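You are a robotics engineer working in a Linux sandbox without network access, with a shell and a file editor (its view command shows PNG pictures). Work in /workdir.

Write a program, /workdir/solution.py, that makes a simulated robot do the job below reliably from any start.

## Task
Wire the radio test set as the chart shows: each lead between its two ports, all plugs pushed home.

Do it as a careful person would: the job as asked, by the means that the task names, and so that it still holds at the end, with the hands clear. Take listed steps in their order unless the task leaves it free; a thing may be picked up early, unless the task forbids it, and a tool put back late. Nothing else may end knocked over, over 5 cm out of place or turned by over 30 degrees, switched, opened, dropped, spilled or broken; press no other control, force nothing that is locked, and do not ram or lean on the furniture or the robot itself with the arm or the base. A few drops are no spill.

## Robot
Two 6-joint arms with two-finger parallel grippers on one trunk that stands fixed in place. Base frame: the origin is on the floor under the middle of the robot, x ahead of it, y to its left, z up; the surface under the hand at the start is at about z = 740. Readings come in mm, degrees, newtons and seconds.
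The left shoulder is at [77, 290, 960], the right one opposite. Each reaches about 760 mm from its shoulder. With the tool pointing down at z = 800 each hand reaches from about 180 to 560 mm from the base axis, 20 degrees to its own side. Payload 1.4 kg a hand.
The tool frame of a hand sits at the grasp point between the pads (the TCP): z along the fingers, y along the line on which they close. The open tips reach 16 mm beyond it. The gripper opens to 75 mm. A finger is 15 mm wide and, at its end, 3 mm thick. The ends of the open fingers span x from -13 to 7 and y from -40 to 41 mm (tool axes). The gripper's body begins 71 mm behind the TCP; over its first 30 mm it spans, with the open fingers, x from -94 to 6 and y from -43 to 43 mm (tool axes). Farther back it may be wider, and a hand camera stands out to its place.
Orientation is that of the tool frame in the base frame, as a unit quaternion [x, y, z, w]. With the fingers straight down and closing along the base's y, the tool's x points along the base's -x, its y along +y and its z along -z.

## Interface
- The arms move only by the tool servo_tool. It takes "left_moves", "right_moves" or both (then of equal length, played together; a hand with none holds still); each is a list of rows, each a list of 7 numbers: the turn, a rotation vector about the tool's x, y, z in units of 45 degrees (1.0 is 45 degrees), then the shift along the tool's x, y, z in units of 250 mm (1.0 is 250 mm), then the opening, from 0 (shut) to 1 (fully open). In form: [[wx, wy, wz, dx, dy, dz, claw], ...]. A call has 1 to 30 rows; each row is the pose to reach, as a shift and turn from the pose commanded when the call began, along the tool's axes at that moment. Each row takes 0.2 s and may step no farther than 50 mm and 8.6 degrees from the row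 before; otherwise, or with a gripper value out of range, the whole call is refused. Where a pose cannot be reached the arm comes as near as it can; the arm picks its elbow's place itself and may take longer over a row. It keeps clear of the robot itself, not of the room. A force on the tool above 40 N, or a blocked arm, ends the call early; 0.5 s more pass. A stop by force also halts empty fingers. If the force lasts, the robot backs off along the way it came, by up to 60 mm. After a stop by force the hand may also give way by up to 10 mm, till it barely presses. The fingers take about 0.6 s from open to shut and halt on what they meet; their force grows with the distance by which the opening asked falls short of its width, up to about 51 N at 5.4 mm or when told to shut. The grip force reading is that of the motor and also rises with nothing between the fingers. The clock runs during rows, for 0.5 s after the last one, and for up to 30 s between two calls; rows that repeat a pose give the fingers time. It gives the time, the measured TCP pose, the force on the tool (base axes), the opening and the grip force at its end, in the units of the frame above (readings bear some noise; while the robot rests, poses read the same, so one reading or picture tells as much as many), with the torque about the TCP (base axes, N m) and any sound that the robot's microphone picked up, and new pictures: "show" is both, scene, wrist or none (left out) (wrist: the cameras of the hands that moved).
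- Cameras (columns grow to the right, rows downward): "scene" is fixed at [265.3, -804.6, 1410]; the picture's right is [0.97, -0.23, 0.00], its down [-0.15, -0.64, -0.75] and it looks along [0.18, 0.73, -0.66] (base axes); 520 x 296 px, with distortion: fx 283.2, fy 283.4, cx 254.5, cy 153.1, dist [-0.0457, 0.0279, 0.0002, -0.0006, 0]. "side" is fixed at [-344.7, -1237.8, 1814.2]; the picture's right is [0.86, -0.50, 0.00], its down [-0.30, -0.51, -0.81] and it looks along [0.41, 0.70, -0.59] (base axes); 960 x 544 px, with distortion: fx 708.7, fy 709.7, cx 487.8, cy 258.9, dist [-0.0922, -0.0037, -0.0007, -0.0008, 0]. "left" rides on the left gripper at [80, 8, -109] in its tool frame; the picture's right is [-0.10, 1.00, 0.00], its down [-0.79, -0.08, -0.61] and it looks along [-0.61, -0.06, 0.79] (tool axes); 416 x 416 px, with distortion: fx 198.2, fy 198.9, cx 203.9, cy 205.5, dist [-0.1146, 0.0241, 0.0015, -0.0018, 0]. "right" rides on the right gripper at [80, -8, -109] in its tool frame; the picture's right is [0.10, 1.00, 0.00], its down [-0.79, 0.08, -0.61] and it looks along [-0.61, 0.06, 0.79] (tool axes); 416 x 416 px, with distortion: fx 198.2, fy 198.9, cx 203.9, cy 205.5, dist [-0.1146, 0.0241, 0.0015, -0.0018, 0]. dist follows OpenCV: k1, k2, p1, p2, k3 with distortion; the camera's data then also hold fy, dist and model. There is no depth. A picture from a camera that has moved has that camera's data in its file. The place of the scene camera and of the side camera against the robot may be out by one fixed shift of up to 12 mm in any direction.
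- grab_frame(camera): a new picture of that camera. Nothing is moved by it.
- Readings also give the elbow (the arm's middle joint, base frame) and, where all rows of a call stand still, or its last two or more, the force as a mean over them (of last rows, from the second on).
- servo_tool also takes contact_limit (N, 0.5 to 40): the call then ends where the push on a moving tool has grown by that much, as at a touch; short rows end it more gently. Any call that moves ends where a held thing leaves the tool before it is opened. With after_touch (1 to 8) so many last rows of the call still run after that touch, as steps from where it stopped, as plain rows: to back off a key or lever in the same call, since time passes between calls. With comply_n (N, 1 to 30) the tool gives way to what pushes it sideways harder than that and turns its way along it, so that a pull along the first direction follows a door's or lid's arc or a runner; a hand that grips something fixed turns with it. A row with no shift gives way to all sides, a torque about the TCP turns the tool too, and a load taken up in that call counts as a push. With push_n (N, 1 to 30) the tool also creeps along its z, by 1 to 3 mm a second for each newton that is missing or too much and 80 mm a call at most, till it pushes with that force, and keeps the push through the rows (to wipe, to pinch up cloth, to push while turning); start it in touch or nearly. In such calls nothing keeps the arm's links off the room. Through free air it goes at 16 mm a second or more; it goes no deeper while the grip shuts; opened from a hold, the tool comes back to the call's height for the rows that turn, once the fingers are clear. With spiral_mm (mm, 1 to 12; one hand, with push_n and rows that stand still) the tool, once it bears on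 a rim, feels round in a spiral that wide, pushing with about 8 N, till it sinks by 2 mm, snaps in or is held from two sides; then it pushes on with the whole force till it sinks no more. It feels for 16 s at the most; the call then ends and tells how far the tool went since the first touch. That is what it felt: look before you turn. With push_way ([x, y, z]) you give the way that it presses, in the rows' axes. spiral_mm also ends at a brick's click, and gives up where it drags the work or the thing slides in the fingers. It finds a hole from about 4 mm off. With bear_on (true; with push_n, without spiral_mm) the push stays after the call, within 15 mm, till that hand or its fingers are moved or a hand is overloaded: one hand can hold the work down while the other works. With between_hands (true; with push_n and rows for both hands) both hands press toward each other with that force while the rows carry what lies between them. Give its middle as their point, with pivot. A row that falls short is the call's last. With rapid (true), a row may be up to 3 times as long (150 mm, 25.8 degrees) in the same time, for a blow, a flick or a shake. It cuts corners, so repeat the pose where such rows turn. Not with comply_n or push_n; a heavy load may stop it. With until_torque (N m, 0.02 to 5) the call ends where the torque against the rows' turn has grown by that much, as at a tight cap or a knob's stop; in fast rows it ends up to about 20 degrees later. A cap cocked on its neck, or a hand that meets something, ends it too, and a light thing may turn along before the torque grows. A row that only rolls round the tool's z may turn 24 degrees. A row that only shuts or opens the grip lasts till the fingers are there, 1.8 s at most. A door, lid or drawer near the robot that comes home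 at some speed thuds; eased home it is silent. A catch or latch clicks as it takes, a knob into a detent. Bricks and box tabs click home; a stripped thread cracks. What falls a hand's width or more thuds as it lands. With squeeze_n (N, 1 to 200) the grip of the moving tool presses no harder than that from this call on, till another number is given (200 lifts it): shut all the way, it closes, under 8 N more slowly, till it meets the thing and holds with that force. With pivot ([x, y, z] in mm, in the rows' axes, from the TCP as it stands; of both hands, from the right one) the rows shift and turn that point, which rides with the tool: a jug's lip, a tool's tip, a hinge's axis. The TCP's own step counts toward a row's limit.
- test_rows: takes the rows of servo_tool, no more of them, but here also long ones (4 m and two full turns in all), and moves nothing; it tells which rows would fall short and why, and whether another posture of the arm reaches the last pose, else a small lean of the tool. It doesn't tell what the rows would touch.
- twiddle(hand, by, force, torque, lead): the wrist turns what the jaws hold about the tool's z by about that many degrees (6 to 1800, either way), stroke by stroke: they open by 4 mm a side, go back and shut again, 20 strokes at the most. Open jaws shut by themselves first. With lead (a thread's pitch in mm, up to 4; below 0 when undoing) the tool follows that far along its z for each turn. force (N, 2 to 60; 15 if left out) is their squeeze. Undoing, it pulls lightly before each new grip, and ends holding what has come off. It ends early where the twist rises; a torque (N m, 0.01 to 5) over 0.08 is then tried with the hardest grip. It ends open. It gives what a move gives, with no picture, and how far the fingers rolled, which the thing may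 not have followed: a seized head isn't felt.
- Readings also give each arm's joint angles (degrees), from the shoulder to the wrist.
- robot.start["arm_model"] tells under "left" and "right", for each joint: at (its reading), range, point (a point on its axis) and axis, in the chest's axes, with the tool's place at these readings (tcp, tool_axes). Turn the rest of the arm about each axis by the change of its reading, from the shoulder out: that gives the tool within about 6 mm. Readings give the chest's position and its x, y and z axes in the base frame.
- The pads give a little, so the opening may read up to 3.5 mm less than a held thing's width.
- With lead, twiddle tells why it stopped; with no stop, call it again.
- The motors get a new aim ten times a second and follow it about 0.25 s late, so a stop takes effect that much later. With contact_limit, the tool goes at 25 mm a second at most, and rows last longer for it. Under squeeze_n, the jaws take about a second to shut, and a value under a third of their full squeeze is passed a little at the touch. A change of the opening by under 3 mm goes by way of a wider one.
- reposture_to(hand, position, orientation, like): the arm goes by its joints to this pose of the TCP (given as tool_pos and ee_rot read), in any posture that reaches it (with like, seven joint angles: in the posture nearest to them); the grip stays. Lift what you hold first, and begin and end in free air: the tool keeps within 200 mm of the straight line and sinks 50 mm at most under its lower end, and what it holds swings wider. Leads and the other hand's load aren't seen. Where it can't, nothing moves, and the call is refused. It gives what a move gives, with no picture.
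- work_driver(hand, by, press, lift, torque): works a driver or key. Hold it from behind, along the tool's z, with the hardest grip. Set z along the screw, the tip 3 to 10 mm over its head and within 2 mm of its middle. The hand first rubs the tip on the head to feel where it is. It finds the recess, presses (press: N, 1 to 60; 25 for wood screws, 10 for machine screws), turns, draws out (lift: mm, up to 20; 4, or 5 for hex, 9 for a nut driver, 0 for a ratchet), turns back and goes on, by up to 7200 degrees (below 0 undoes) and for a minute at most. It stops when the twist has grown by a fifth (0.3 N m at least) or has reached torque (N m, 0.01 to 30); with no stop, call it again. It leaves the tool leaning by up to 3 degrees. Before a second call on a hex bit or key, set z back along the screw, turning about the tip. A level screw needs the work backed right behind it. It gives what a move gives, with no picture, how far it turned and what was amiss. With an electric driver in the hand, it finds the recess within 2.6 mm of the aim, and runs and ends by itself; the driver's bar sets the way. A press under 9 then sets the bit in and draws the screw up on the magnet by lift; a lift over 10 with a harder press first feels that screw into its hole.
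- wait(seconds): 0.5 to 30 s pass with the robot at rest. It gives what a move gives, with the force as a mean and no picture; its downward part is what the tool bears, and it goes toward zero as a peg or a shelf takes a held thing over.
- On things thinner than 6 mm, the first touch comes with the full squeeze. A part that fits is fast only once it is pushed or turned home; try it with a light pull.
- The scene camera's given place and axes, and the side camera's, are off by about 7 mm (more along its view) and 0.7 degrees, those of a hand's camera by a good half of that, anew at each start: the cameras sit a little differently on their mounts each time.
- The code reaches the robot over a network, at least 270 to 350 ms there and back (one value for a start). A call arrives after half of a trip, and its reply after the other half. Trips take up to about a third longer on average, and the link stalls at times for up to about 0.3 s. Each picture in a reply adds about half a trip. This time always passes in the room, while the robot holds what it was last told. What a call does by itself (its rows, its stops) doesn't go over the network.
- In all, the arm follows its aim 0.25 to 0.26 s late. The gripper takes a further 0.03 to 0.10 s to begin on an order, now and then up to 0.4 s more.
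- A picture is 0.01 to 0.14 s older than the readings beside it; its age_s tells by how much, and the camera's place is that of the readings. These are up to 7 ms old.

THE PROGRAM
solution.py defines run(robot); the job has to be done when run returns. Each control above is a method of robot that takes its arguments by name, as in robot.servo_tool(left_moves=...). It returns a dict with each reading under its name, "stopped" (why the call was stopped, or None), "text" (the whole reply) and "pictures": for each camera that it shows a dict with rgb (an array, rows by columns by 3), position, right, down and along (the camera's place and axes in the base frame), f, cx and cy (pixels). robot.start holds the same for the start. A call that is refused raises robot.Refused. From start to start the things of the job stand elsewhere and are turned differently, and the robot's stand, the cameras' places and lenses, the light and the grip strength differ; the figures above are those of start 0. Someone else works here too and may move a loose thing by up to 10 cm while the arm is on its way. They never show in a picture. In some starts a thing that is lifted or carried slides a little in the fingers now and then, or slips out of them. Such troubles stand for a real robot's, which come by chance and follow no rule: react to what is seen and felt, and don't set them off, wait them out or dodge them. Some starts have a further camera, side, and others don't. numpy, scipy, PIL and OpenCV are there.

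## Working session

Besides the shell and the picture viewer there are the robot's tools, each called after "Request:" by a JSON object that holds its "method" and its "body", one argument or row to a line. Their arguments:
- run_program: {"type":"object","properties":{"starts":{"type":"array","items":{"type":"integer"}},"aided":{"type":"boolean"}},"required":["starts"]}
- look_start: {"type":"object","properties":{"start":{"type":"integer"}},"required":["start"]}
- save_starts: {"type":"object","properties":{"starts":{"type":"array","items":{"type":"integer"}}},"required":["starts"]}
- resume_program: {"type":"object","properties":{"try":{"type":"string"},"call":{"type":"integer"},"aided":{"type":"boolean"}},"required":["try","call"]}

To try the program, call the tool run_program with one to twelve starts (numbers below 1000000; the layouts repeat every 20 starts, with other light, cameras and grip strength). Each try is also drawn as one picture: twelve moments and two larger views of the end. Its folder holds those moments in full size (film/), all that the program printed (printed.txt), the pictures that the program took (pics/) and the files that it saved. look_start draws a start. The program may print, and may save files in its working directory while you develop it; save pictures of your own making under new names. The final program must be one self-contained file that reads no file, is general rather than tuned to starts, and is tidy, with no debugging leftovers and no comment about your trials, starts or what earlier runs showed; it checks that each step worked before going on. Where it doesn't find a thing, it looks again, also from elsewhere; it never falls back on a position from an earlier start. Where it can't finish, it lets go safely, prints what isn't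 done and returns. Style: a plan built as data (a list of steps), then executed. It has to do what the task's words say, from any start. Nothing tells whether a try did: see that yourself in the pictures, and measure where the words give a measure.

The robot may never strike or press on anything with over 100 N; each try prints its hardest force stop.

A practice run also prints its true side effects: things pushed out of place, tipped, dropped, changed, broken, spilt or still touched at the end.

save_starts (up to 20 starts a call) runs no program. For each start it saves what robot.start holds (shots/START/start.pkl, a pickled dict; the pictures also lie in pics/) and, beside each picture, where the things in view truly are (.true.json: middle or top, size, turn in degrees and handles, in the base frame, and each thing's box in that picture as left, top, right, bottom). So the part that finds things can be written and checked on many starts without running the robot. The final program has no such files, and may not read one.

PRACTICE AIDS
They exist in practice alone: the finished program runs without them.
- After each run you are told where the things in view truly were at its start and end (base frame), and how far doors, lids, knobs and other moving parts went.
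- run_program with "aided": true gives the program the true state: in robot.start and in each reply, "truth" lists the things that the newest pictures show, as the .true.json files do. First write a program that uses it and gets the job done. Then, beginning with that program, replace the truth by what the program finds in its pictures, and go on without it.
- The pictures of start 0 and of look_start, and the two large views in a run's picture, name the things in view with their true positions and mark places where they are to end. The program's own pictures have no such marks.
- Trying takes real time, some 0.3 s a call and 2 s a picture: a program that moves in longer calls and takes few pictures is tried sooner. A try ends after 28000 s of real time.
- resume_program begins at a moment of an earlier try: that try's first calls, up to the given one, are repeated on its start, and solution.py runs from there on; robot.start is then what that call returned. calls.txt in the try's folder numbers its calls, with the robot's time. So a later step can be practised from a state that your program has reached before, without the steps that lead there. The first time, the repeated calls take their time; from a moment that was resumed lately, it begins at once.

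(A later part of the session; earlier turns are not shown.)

View /workdir/v/sides0.png

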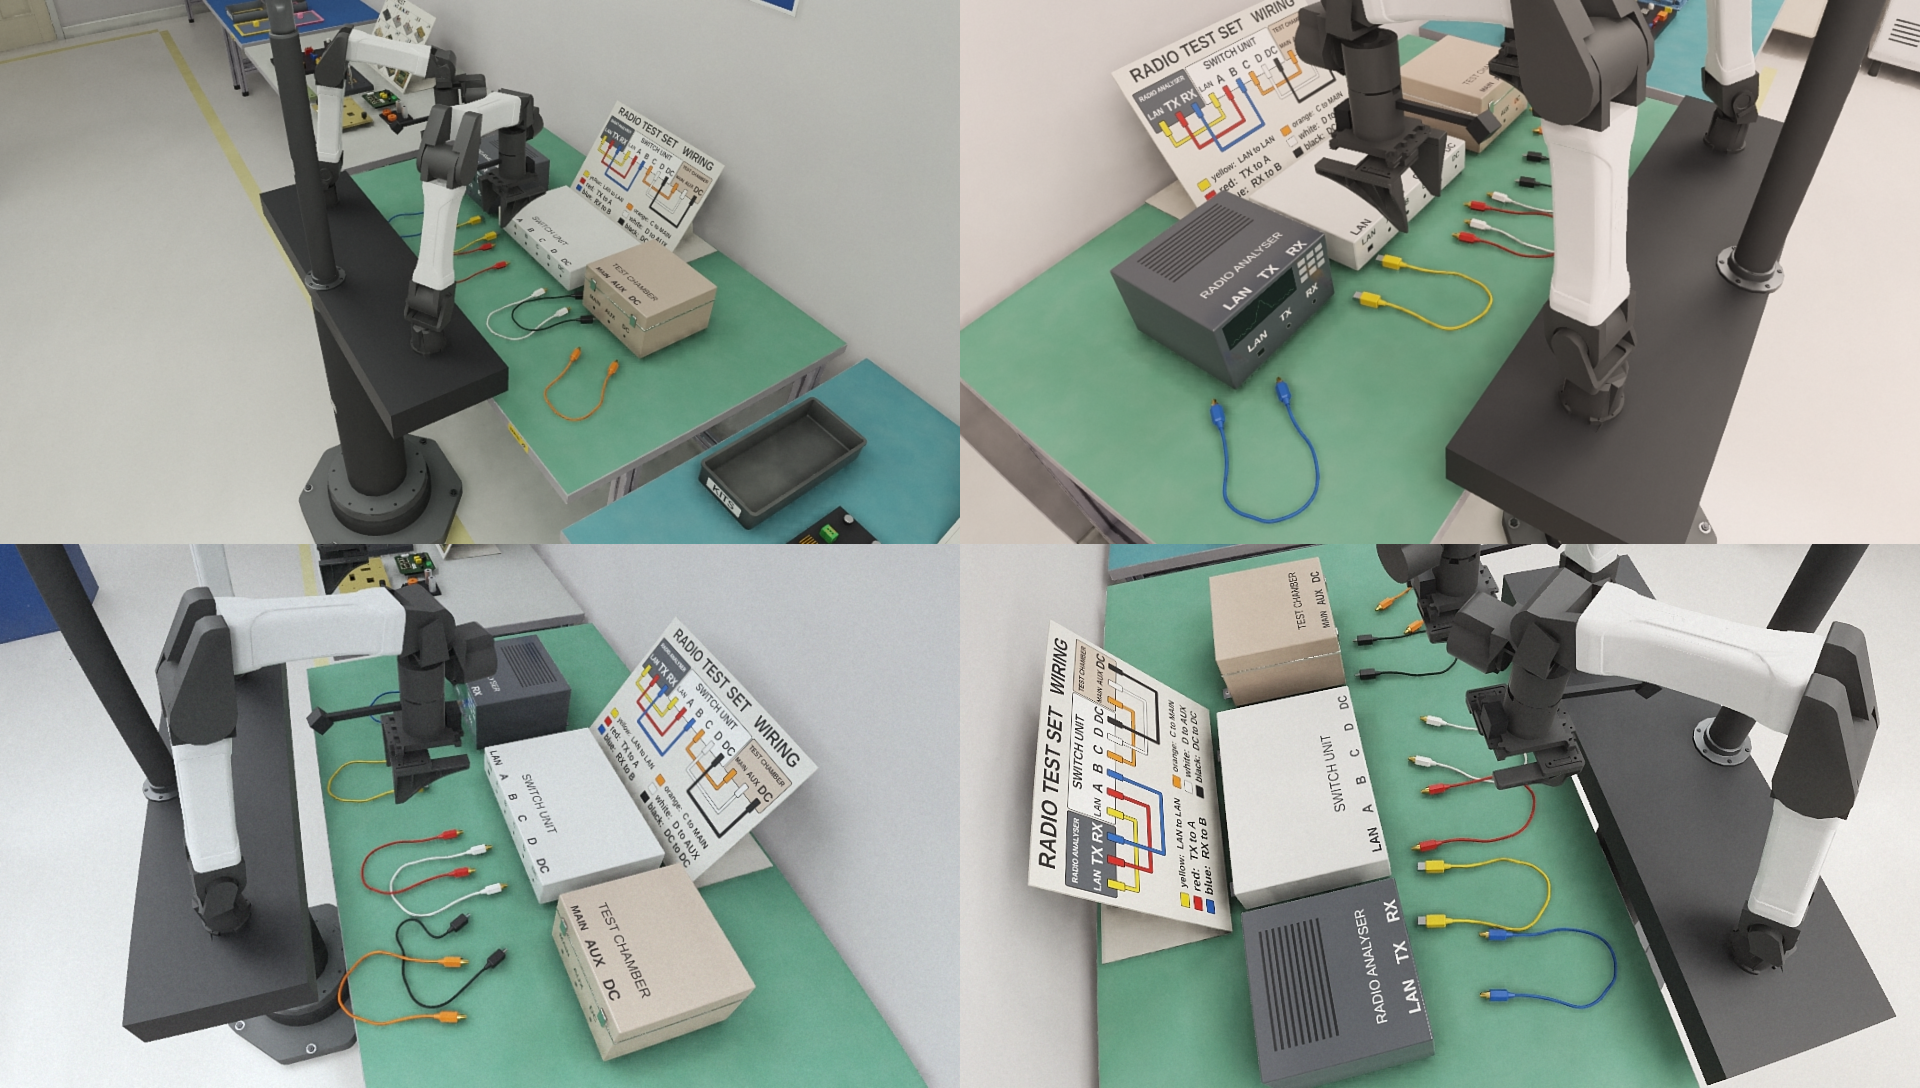

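View /workdir/v/sides1.png

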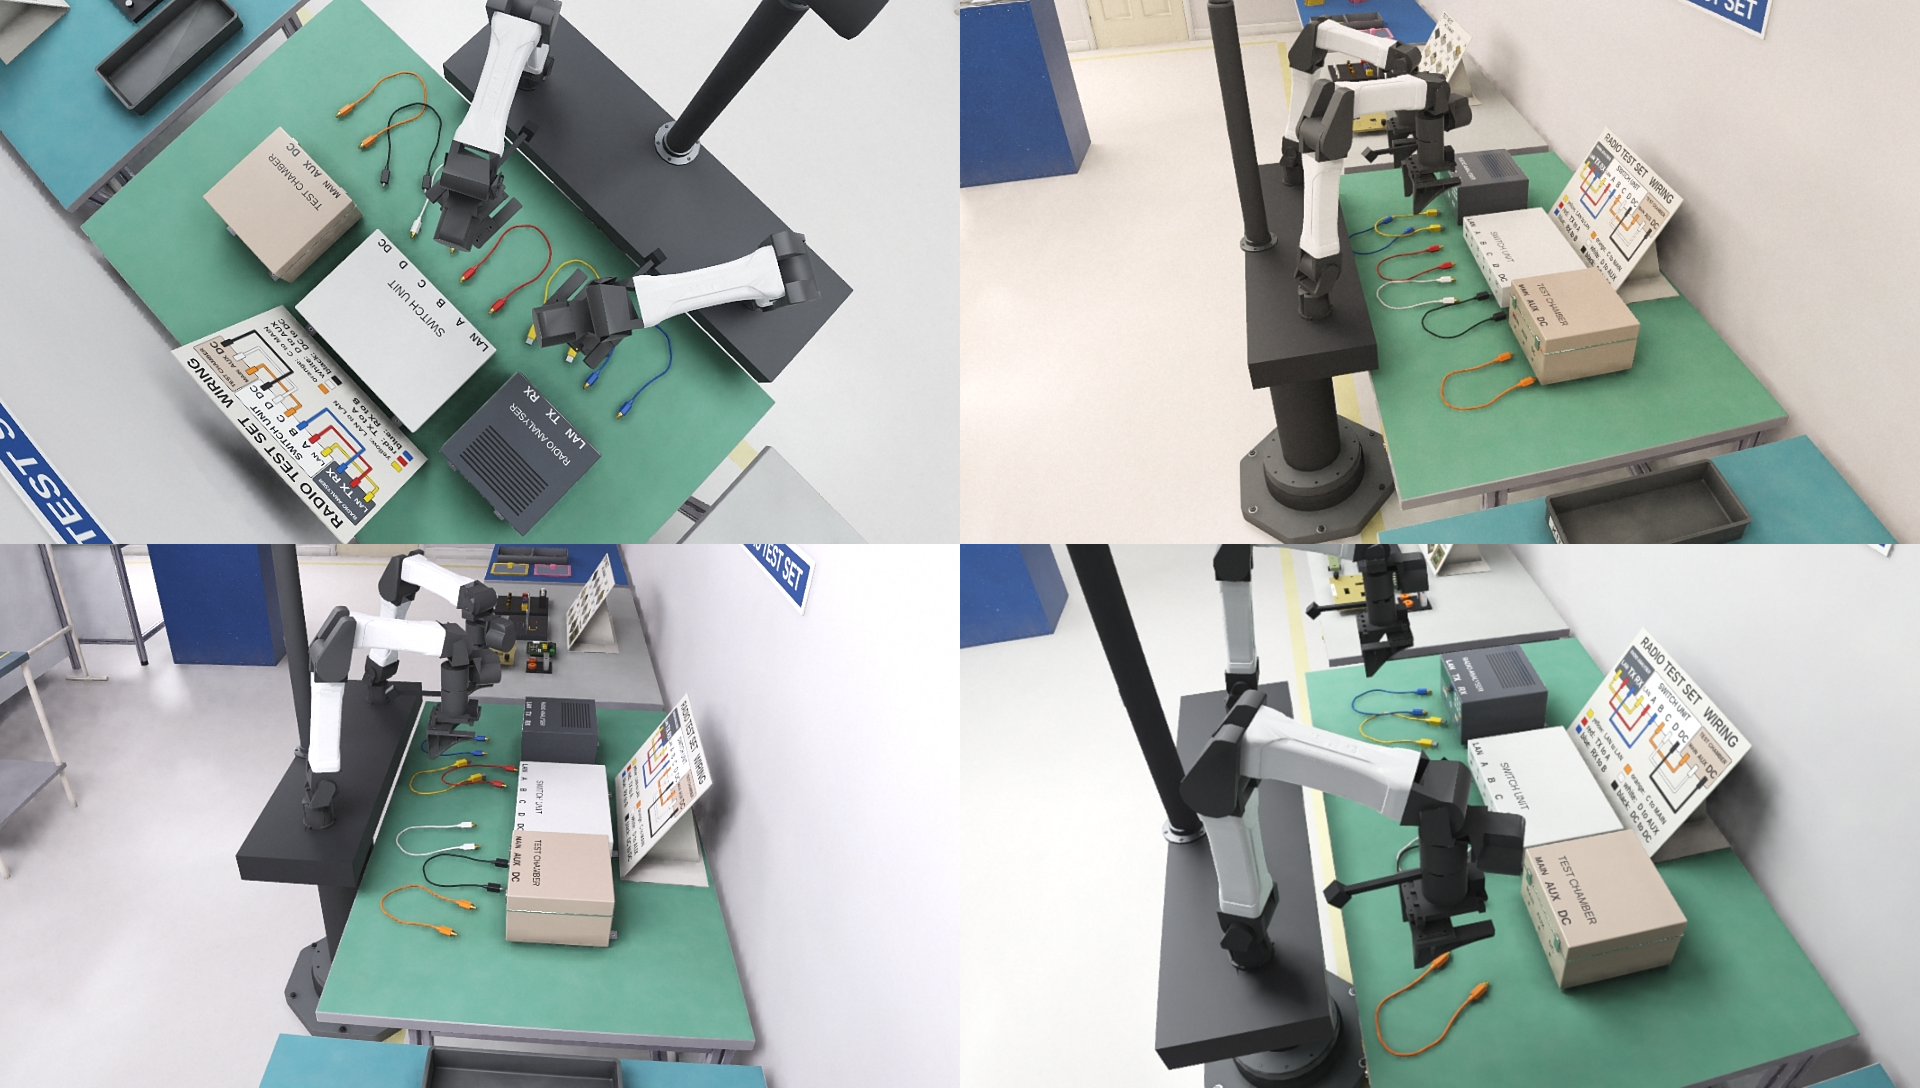

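View /workdir/v/sides2.png

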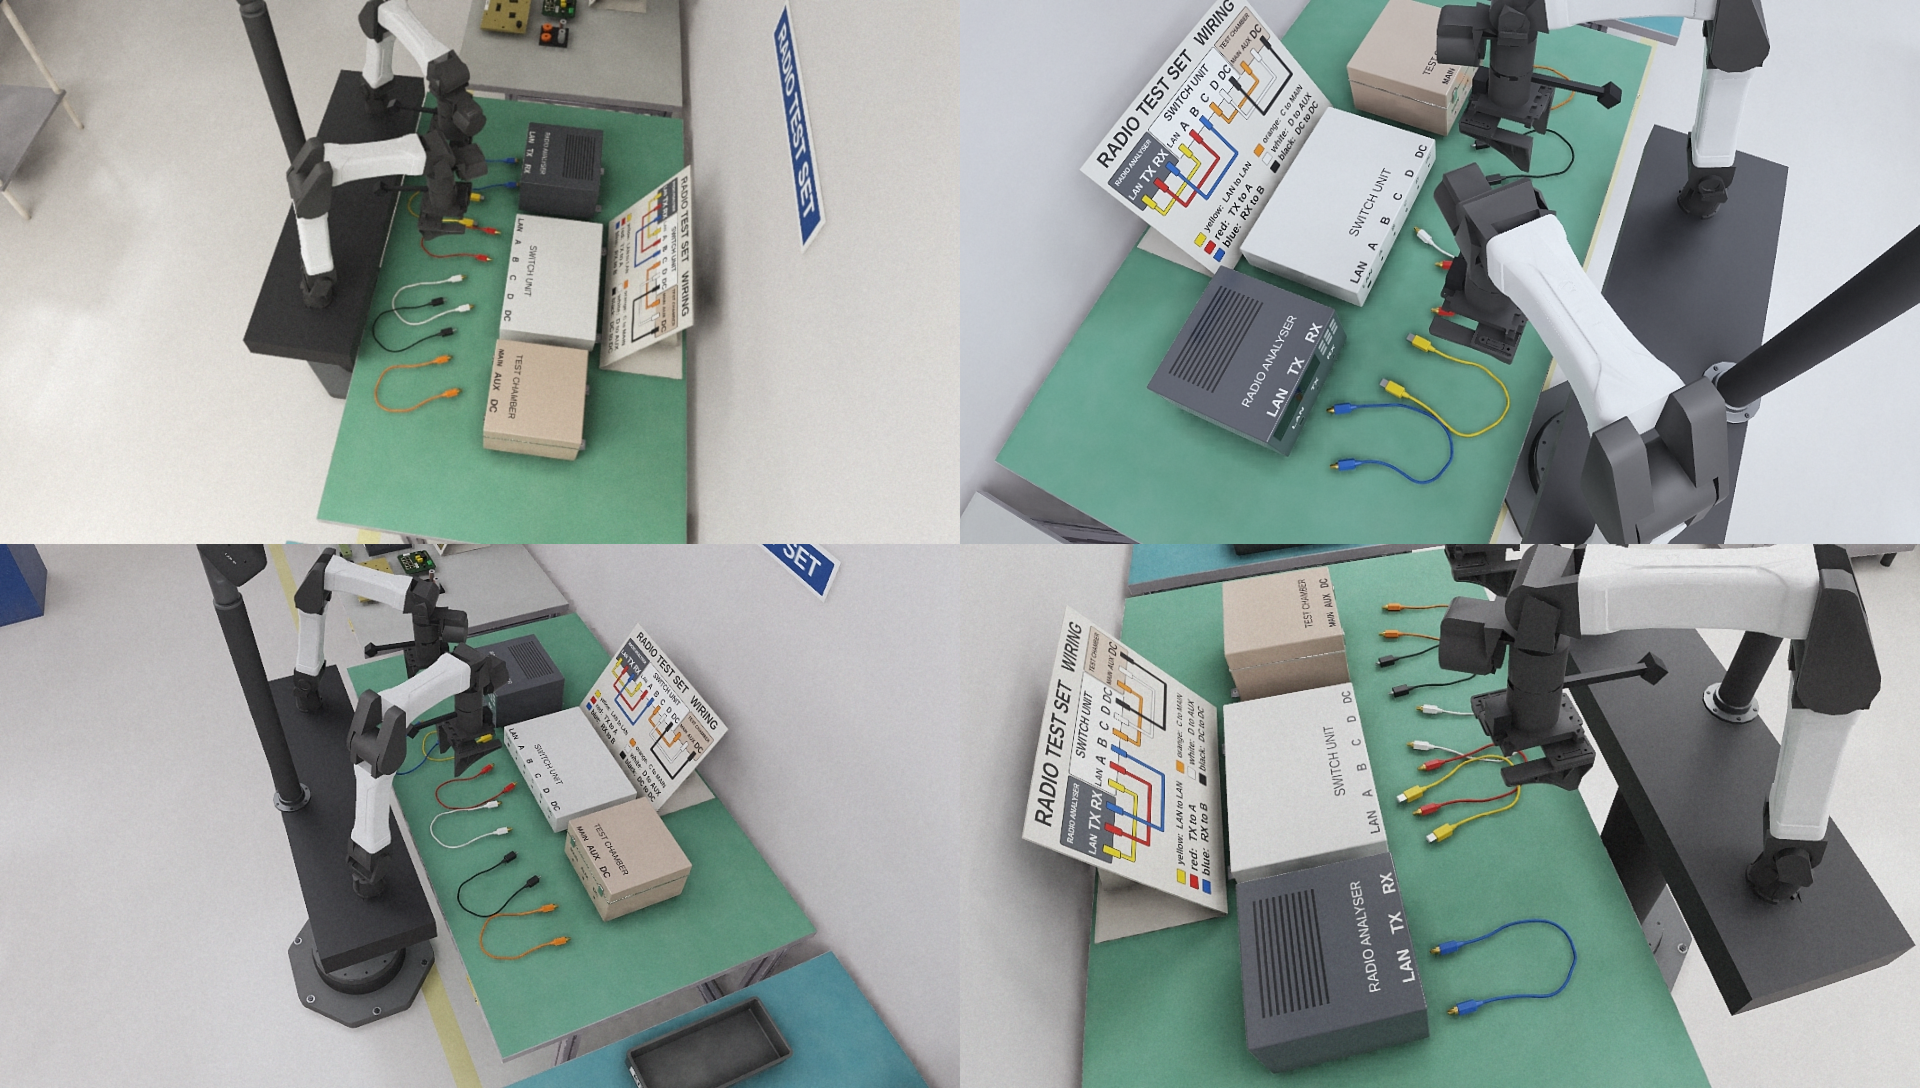

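View /workdir/v/sides3.png

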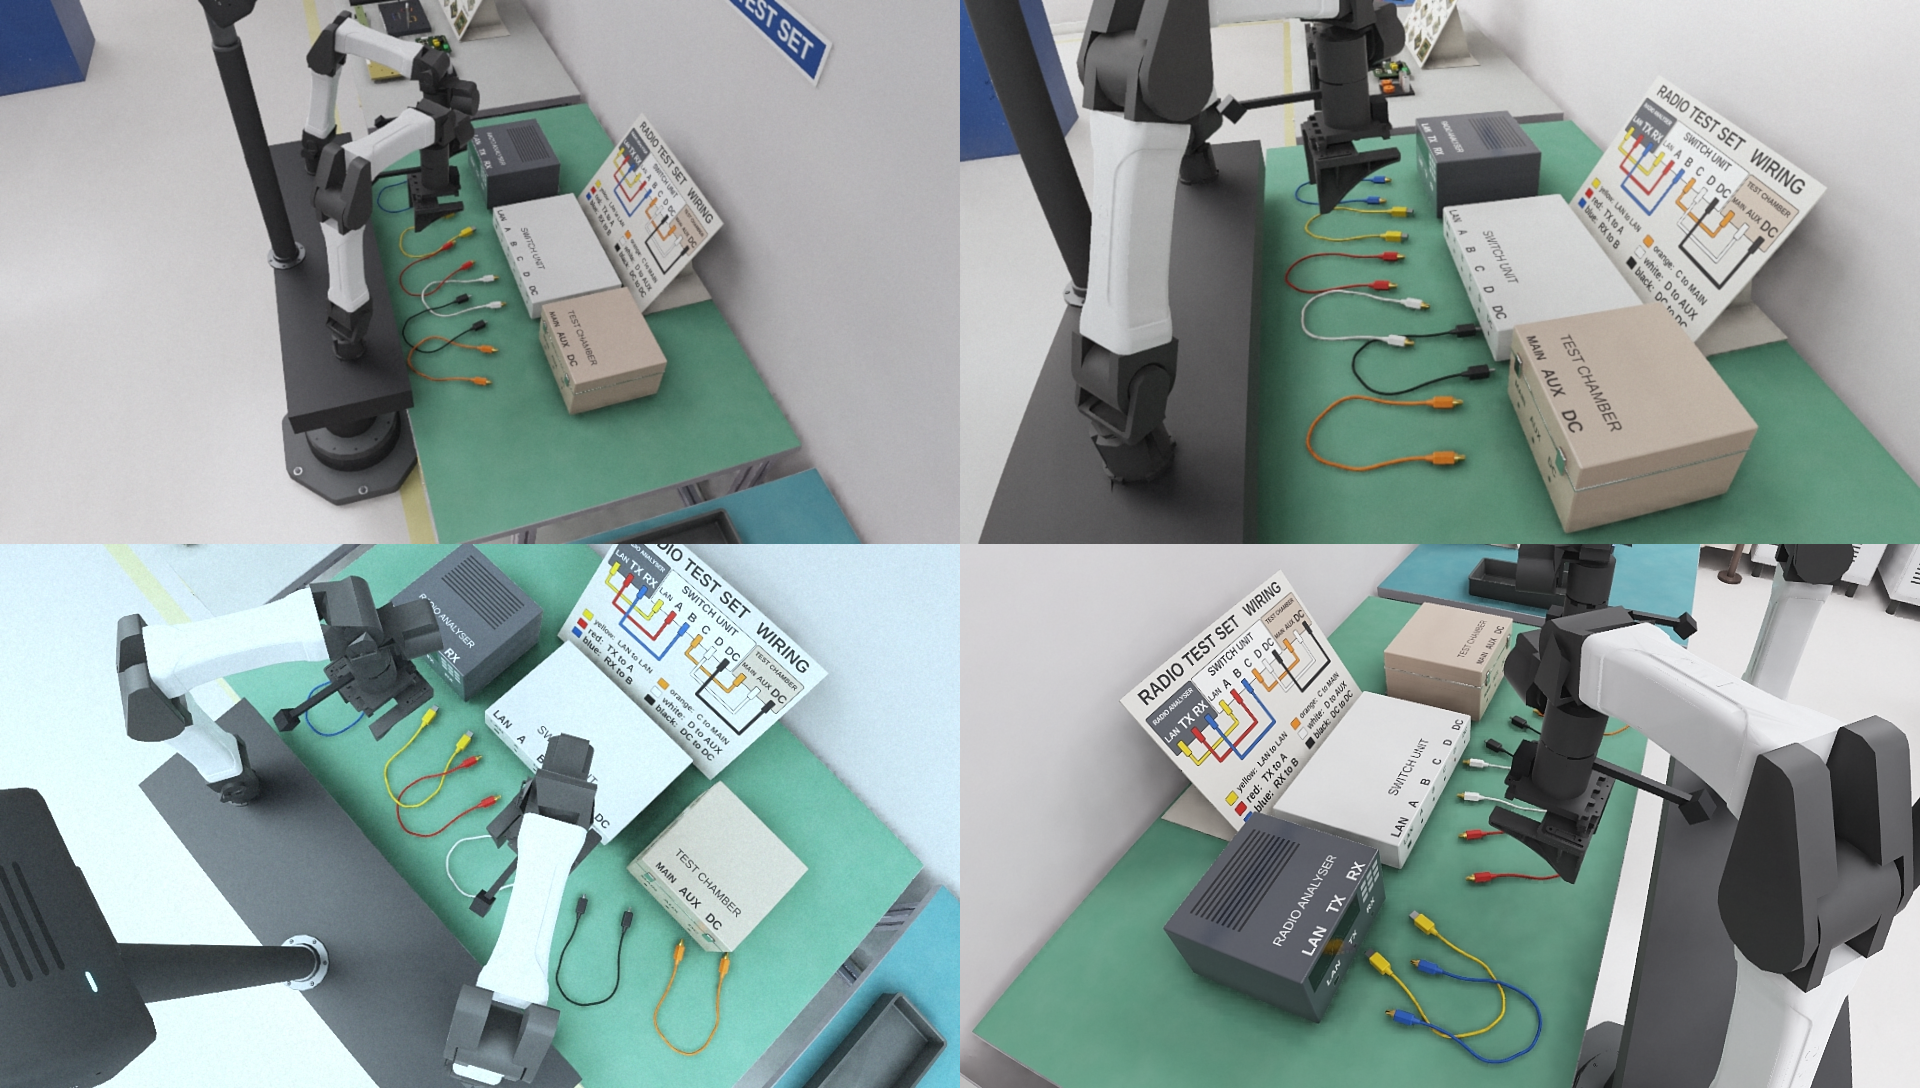

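View /workdir/v/sides4.png

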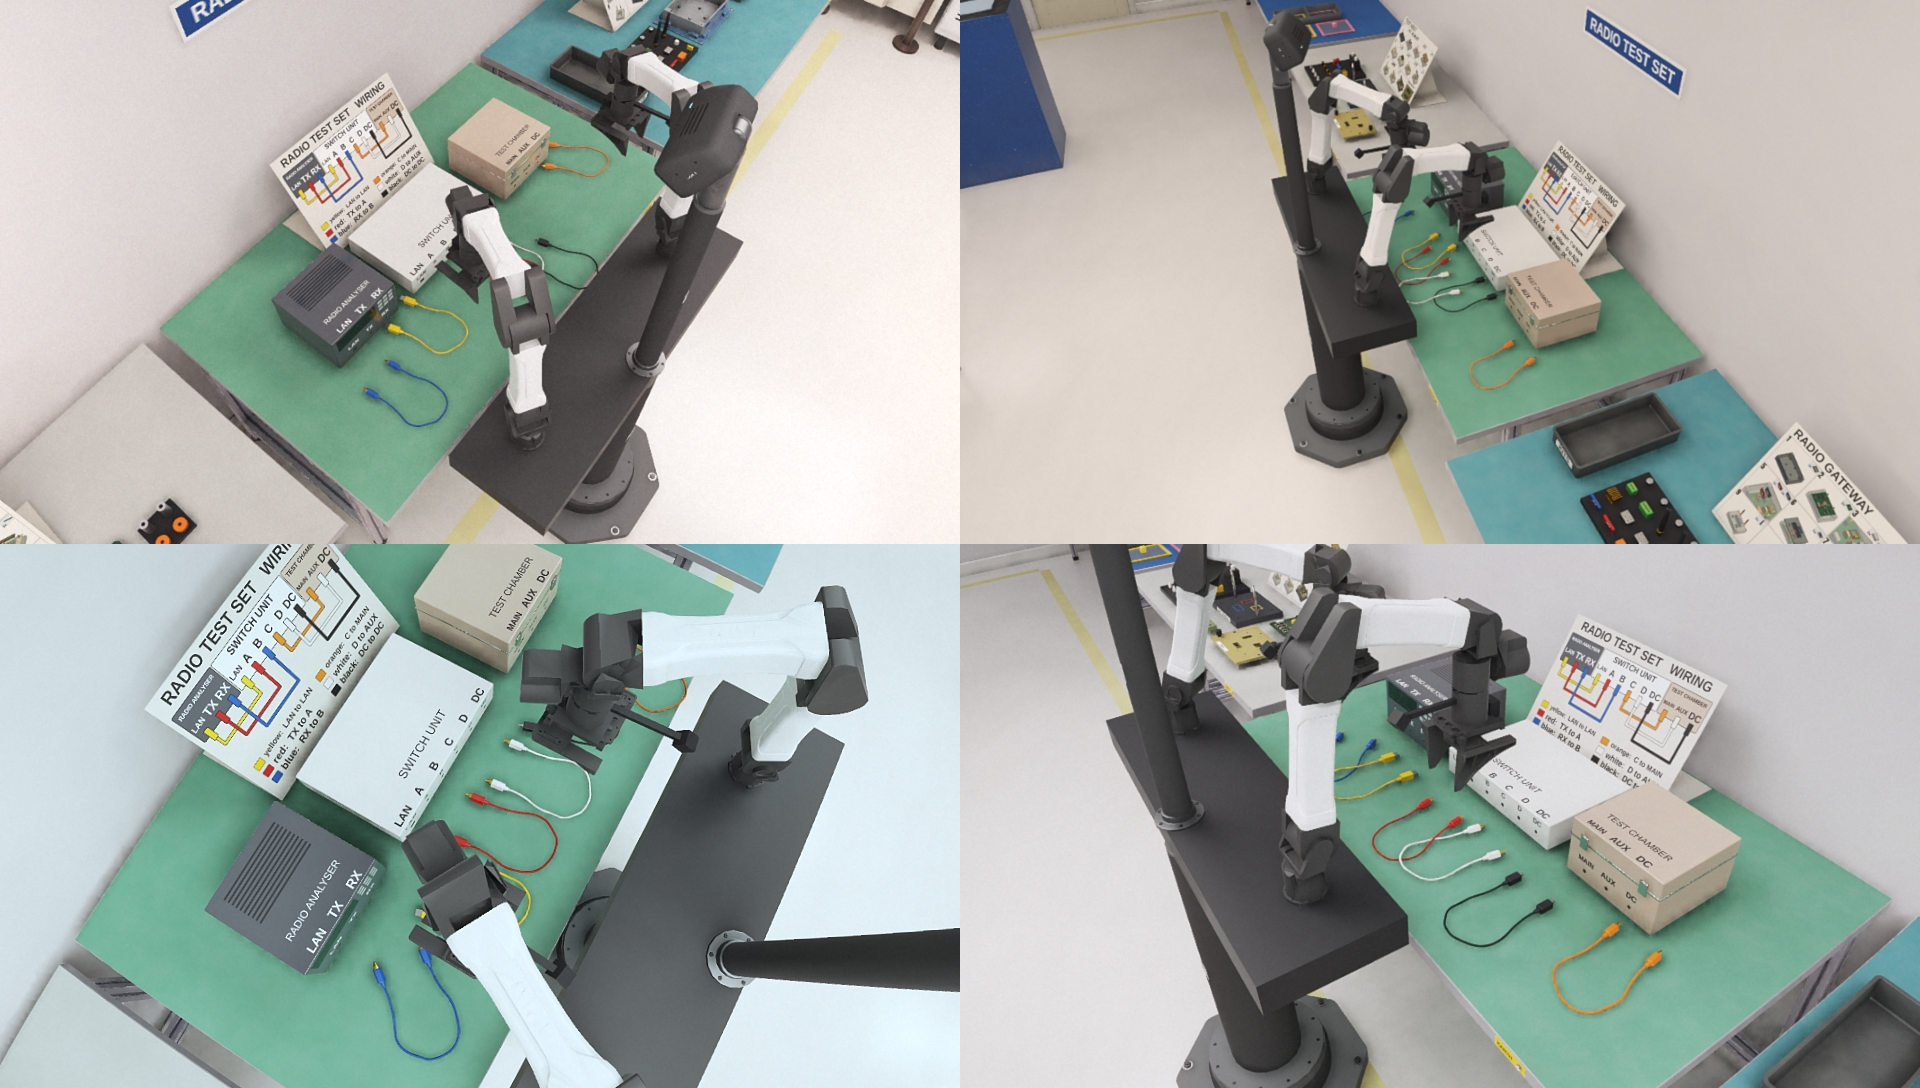

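```bash
cd /workdir; python3 -c "
import json,glob,pickle
for s in range(20):
    T={}
    for f in glob.glob(f'shots/{s}/pics/*.true.json'):
        for t in json.load(open(f))['things']:
            T[(t['name'],tuple(t['centre']))]=t
    d=pickle.load(open(f'shots/{s}/start.pkl','rb'))
    print(s,d['left_tool_pos'],d['right_tool_pos'],d['chest position'], sorted(set(k[0] for k in T if 'plug' not in k[0] and 'lead' not in k[0])))
    print('   ',' '.join(f\"{k[0][:3]}({k[1][0]:.0f},{k[1][1]:.0f},{t['yaw']+90:.0f})\" for k,t in sorted(T.items(),key=lambda a:-a[0][1][1]) if 'plug' in k[0]))
"
```

```text
0 [301.7, 137.8, 981.2] [309.7, -120.1, 981.5] [0.0, -0.2, 960.0] []
    blu(381,282,-11) blu(364,197,-11) yel(438,184,-1) yel(436,98,-1) red(402,60,-6) red(394,-26,-6) whi(417,-164,5) whi(425,-250,5) ora(369,-376,32) ora(415,-450,32)
1 [315.6, 236.3, 981.0] [264.1, -57.0, 981.8] [-0.1, 0.0, 959.9] []
    blu(473,486,-33) blu(426,414,-33) yel(429,225,13) yel(448,142,13) red(377,29,13) whi(378,-10,8) red(403,-54,16) whi(382,-97,3) ora(409,-340,30) ora(451,-415,30)
2 [294.2, 405.0, 980.7] [332.1, -212.1, 981.5] [0.0, 0.0, 960.2] []
    blu(497,287,5) blu(505,201,5) yel(396,56,-5) yel(388,-29,-5) red(424,-160,-1) whi(465,-208,1) red(423,-247,-5) whi(466,-294,1) ora(367,-405,-17) ora(341,-487,-17)
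3 [267.9, 44.0, 983.6] [282.4, -177.3, 1003.4] [-0.1, -0.0, 960.0] []
    blu(379,244,-16) blu(356,161,-16) yel(436,119,-13) yel(416,35,-13) red(418,0,-1) red(380,-96,-3) whi(387,-156,-28) whi(349,-232,-30) ora(330,-455,29) ora(371,-531,29)
4 [314.4, 104.5, 981.5] [295.5, -150.2, 981.4] [-0.1, 0.1, 960.0] []
    blu(381,291,4) blu(386,205,4) yel(371,141,21) yel(402,61,21) red(415,-28,-2) red(412,-114,-2) whi(385,-177,24) whi(421,-255,24) ora(366,-460,-8) ora(354,-545,-8)
5 [306.4, 132.4, 981.2] [295.4, -151.3, 1004.8] [0.1, -0.0, 960.0] []
    yel(430,227,-7) blu(301,223,32) blu(347,150,32) yel(419,142,-7) red(392,43,8) red(404,-42,8) whi(387,-104,-9) whi(373,-189,-9) ora(435,-408,15) ora(456,-491,15)
6 [311.7, 117.0, 981.9] [293.5, -158.4, 981.1] [0.0, -0.1, 960.1] []
    blu(359,302,0) blu(359,216,0) yel(319,161,33) red(454,139,-19) yel(366,89,33) red(426,57,-19) whi(364,-130,10) whi(379,-215,10) ora(392,-414,-20) ora(362,-495,-20)
7 [332.3, 272.4, 981.4] [291.2, -412.3, 978.6] [0.2, -0.1, 960.0] []
    blu(490,473,-12) blu(461,388,-17) yel(495,341,-27) yel(456,264,-27) red(482,160,-2) red(480,74,-2) whi(449,21,32) whi(499,-49,34) ora(354,-305,33) ora(401,-377,33)
8 [261.7, 68.9, 982.7] [295.5, -150.7, 981.1] [0.1, -0.1, 960.0] []
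    blu(441,258,9) blu(454,173,9) yel(362,115,-4) yel(357,29,-4) red(420,12,-7) red(410,-73,-7) whi(353,-140,22) whi(386,-220,22) ora(356,-361,24) ora(391,-440,24)
9 [263.9, 70.0, 982.0] [332.5, -211.3, 981.0] [0.2, -0.0, 959.9] []
    blu(444,278,30) blu(486,203,30) yel(424,141,-6) yel(414,56,-6) red(397,-10,18) red(423,-92,18) whi(486,-132,-24) whi(451,-211,-24) ora(501,-508,-2) ora(499,-594,-1)
10 [303.5, 136.5, 981.7] [295.5, -151.2, 1014.0] [0.0, -0.0, 960.1] []
    blu(331,232,33) yel(477,202,11) blu(377,157,32) yel(494,118,11) red(453,12,21) red(484,-68,21) whi(423,-107,-6) whi(415,-193,-6) ora(430,-431,-7) ora(420,-517,-7)
11 [308.0, 127.6, 981.5] [289.6, -163.4, 1018.8] [-0.0, 0.0, 959.9] []
    blu(478,324,2) blu(481,238,2) yel(444,57,19) red(456,7,7) yel(473,-26,17) red(429,-78,6) whi(437,-127,-23) whi(403,-206,-24) ora(431,-426,-14) ora(410,-509,-14)
12 [315.7, 108.7, 981.8] [248.6, -107.5, 1016.5] [0.1, 0.0, 960.0] []
    blu(348,337,20) blu(377,256,20) yel(379,156,19) yel(408,75,19) red(348,41,25) red(379,-39,23) whi(419,-97,-6) whi(413,-182,-7) ora(359,-302,-25) ora(323,-380,-25)
13 [278.9, 184.9, 1032.0] [269.4, -21.2, 981.8] [0.1, -0.1, 960.1] []
    blu(397,418,-15) blu(374,335,-15) yel(417,280,-16) yel(393,197,-16) red(378,137,-14) red(351,60,-15) whi(394,1,-28) whi(354,-75,-26) ora(395,-201,-12) ora(376,-286,-12)
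14 [278.7, 186.7, 1015.1] [308.8, -125.3, 981.4] [-0.2, -0.1, 959.9] []
    blu(394,404,-1) blu(393,318,-1) yel(410,218,14) yel(424,133,12) red(406,93,-15) red(380,11,-18) whi(398,-93,-35) whi(349,-163,-35) ora(443,-423,31) ora(486,-497,31)
15 [269.6, 44.2, 982.5] [299.6, -256.1, 981.3] [0.0, 0.2, 960.0] []
    blu(433,201,3) yel(495,139,-23) blu(431,123,0) yel(461,60,-21) red(408,-44,28) red(448,-120,28) whi(479,-201,13) whi(498,-284,10) ora(415,-475,-1) ora(413,-561,-1)
16 [301.8, 132.7, 981.7] [275.4, -441.2, 977.6] [0.1, -0.1, 959.9] []
    blu(430,400,6) blu(439,314,6) yel(503,242,14) yel(526,159,14) red(452,-21,5) whi(479,-58,-2) red(460,-106,4) whi(473,-144,-1) ora(505,-427,29) ora(546,-502,29)
17 [261.5, 84.1, 981.0] [357.2, -237.4, 981.3] [-0.0, -0.1, 960.1] []
    blu(333,286,18) blu(359,204,18) yel(397,42,23) red(348,-16,25) yel(431,-37,23) red(382,-95,24) whi(357,-161,-5) whi(358,-251,-6) ora(417,-513,19) ora(444,-595,19)
18 [296.4, 149.8, 981.7] [292.3, -159.6, 980.8] [0.1, 0.1, 959.9] []
    blu(447,301,-36) blu(396,232,-36) yel(425,175,18) yel(453,93,18) red(445,33,7) red(456,-52,7) whi(437,-94,6) whi(445,-179,6) ora(378,-403,-8) ora(366,-488,-8)
19 [270.2, 40.4, 983.0] [321.2, -300.0, 981.3] [-0.1, -0.0, 959.9] []
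    blu(393,247,33) blu(441,176,33) yel(445,100,-4) yel(441,14,-3) red(419,-90,12) red(436,-175,13) whi(454,-215,-10) whi(438,-300,-11) ora(485,-562,8) ora(496,-648,8)
```

```bash
cd /workdir; python3 -c "
import cv2, numpy as np
a=cv2.imread('shots/0/pics/000_left.png');b=cv2.imread('shots/0/pics/000_right.png')
cv2.imwrite('v/a.png',cv2.resize(np.hstack([a,b]),None,fx=2,fy=2,interpolation=cv2.INTER_CUBIC))
a=cv2.imread('shots/13/pics/000_side.png')[0:240,230:500];b=cv2.imread('shots/7/pics/000_side.png')[230:470,340:610];c=cv2.imread('shots/11/pics/000_side.png')[40:280,470:740]
im=np.hstack([a,b,c]); im=(255*(im/255.)**0.6).astype(np.uint8)
cv2.imwrite('v/b.png',cv2.resize(im,None,fx=2.2,fy=2.2,interpolation=cv2.INTER_CUBIC))
"
```

```text
(no output)
```

View /workdir/v/a.png

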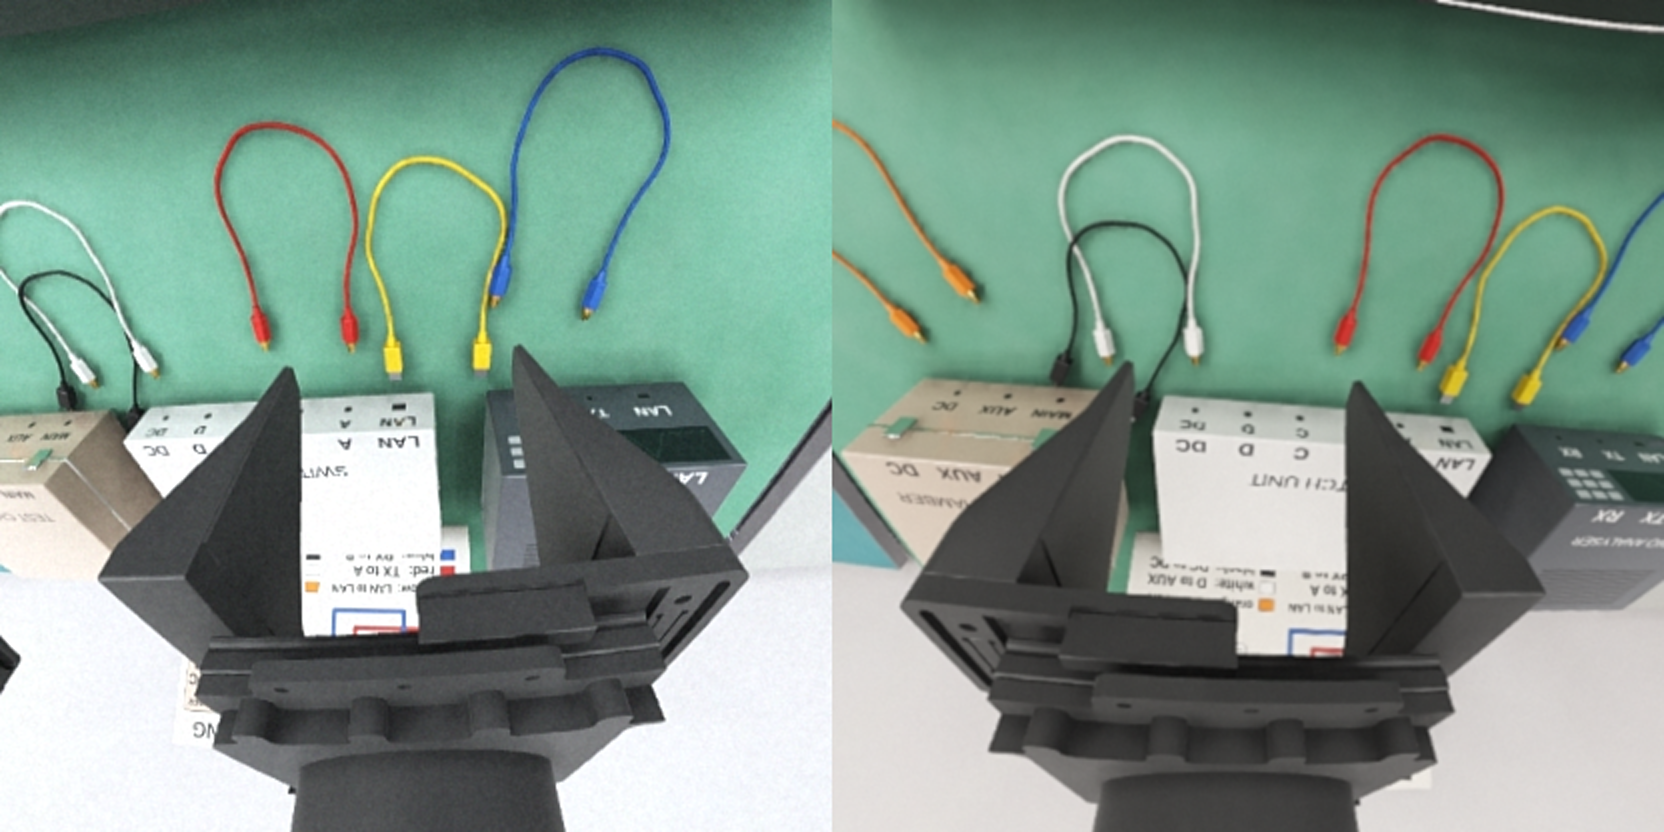

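View /workdir/v/b.png

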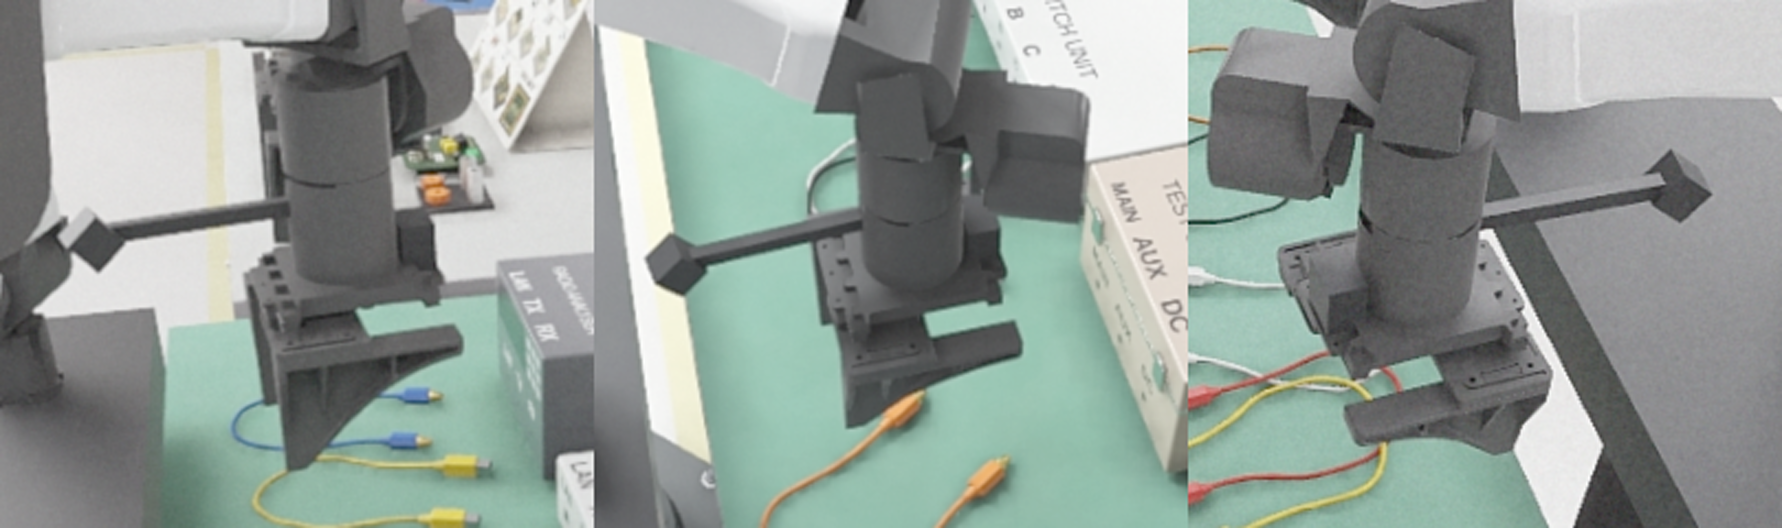

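```bash
cd /workdir; mkdir -p dev; cat > dev/base.py <<'EOF'
import numpy as np, cv2, pickle, time
from scipy.spatial.transform import Rotation as Rot

def tool_rot(pitch, yaw=0.0, roll=0.0):
    R0 = np.array([[-1.,0,0],[0,1,0],[0,0,-1]])
    return Rot.from_euler('ZXY',[yaw,roll,-pitch],degrees=True).as_matrix() @ R0

def angles(R):
    R0 = np.array([[-1.,0,0],[0,1,0],[0,0,-1]])
    y,r,p = Rot.from_matrix(R@R0.T).as_euler('ZXY',degrees=True)
    return np.array([-p,y,r])

LOG=[]
class Arm:
    def __init__(s, robot, side):
        s.robot, s.side = robot, side
        s.take(robot.start)
        s.cp, s.cR = s.p.copy(), s.R.copy()
        s.claw = 1.0
    def take(s, r):
        s.r = r
        s.p = np.array(r[s.side+'_tool_pos']); s.R = Rot.from_quat(r[s.side+'_ee_rot']).as_matrix()
        s.f = np.array(r[s.side+'_wrist_force']); s.w = r[s.side+'_grip_width']
    def rows(s, p, R, claw, step=40, turn=7.5, hold=0):
        d = s.cR.T@(np.array(p,float)-s.cp); w = Rot.from_matrix(s.cR.T@R).as_rotvec(degrees=True)
        n = int(max(1,np.ceil(np.linalg.norm(d)/step),np.ceil(np.linalg.norm(w)/turn)))
        out=[list(w*(i+1)/n/45)+list(d*(i+1)/n/250)+[claw] for i in range(n)]
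        return [[float(x) for x in r] for r in out+[out[-1]]*hold]
    def go(s, p, R=None, claw=None, step=40, turn=7.5, hold=0, tag='', **kw):
        R = s.cR if R is None else R
        s.claw = s.claw if claw is None else claw
        r = s.robot.servo_tool(**{s.side+'_moves': s.rows(p,R,s.claw,step,turn,hold)}, **kw)
        s.cp, s.cR = np.array(p,float), R
        s.take(r)
        LOG.append(dict(tag=tag,side=s.side,cp=s.cp.copy(),cR=s.cR.copy(),r=r))
        print(f"{tag} {s.side} t={r['clock']:.1f} cmd {np.round(s.cp,1)} {np.round(angles(s.cR),1)} err {np.round(s.p-s.cp,1)} {np.round(angles(s.R)-angles(s.cR),1)} f {s.f} w {s.w} q {r[s.side+'_joint angles']} stop {r['stopped']}")
        return r
    def snap(s, tag=''):
        r = s.robot.grab_frame(camera=s.side)
        LOG.append(dict(tag=tag,side=s.side,cp=s.cp.copy(),cR=s.cR.copy(),r=r,read=s.r))
        return r
def dump():
    pickle.dump(LOG,open('log.pkl','wb'))
EOF
cat > dev/e1.py <<'EOF'
def run(robot):
    import os
    print(os.getcwd(), os.listdir('.'))
    print([t['name'] for t in robot.start['truth']] if isinstance(robot.start.get('truth'),list) else robot.start.get('truth'))
    L,Rr = Arm(robot,'left'),Arm(robot,'right')
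    r=L.go([330,250,900],tool_rot(20),show='wrist',tag='a')
    print(r['text']); print(r.keys()); print(r.get('truth'))
    r=L.go([380,300,830],tool_rot(40),show='wrist',tag='b')
    r=L.go([400,300,790],tool_rot(45),show='wrist',tag='c',hold=2); print(r.get('truth'))
    r=L.go([400,100,790],tool_rot(45),show='wrist',tag='d',hold=2); print(r.get('truth'))
    r=L.go([400,100,790],tool_rot(45),claw=0.2,show='wrist',tag='e',hold=4)
    r=L.go([380,200,850],tool_rot(30),claw=1,show='wrist',tag='f',hold=2)
    r=Rr.go([330,-250,900],tool_rot(20),show='wrist',tag='g')
    r=Rr.go([380,-320,830],tool_rot(40),show='wrist',tag='h')
    r=Rr.go([390,-350,790],tool_rot(45),show='wrist',tag='i',hold=2); print(r.get('truth'))
    r=Rr.go([400,-100,790],tool_rot(45),show='wrist',tag='j',hold=2)
    r=Rr.snap(); print(r.keys()); print(r['text'])
    r=Rr.go([360,-60,850],tool_rot(40,80),show='wrist',tag='k',hold=2)
    r=L.go([380,130,850],tool_rot(0),claw=0.2,show='both',tag='l',hold=2)
    r=Rr.snap()
    print(robot.test_rows(left_moves=L.rows([480,-100,770],tool_rot(45),1,step=400,turn=90))['text'])
    dump()
EOF
cat dev/base.py dev/e1.py > solution.py
```

```text
(no output)
```

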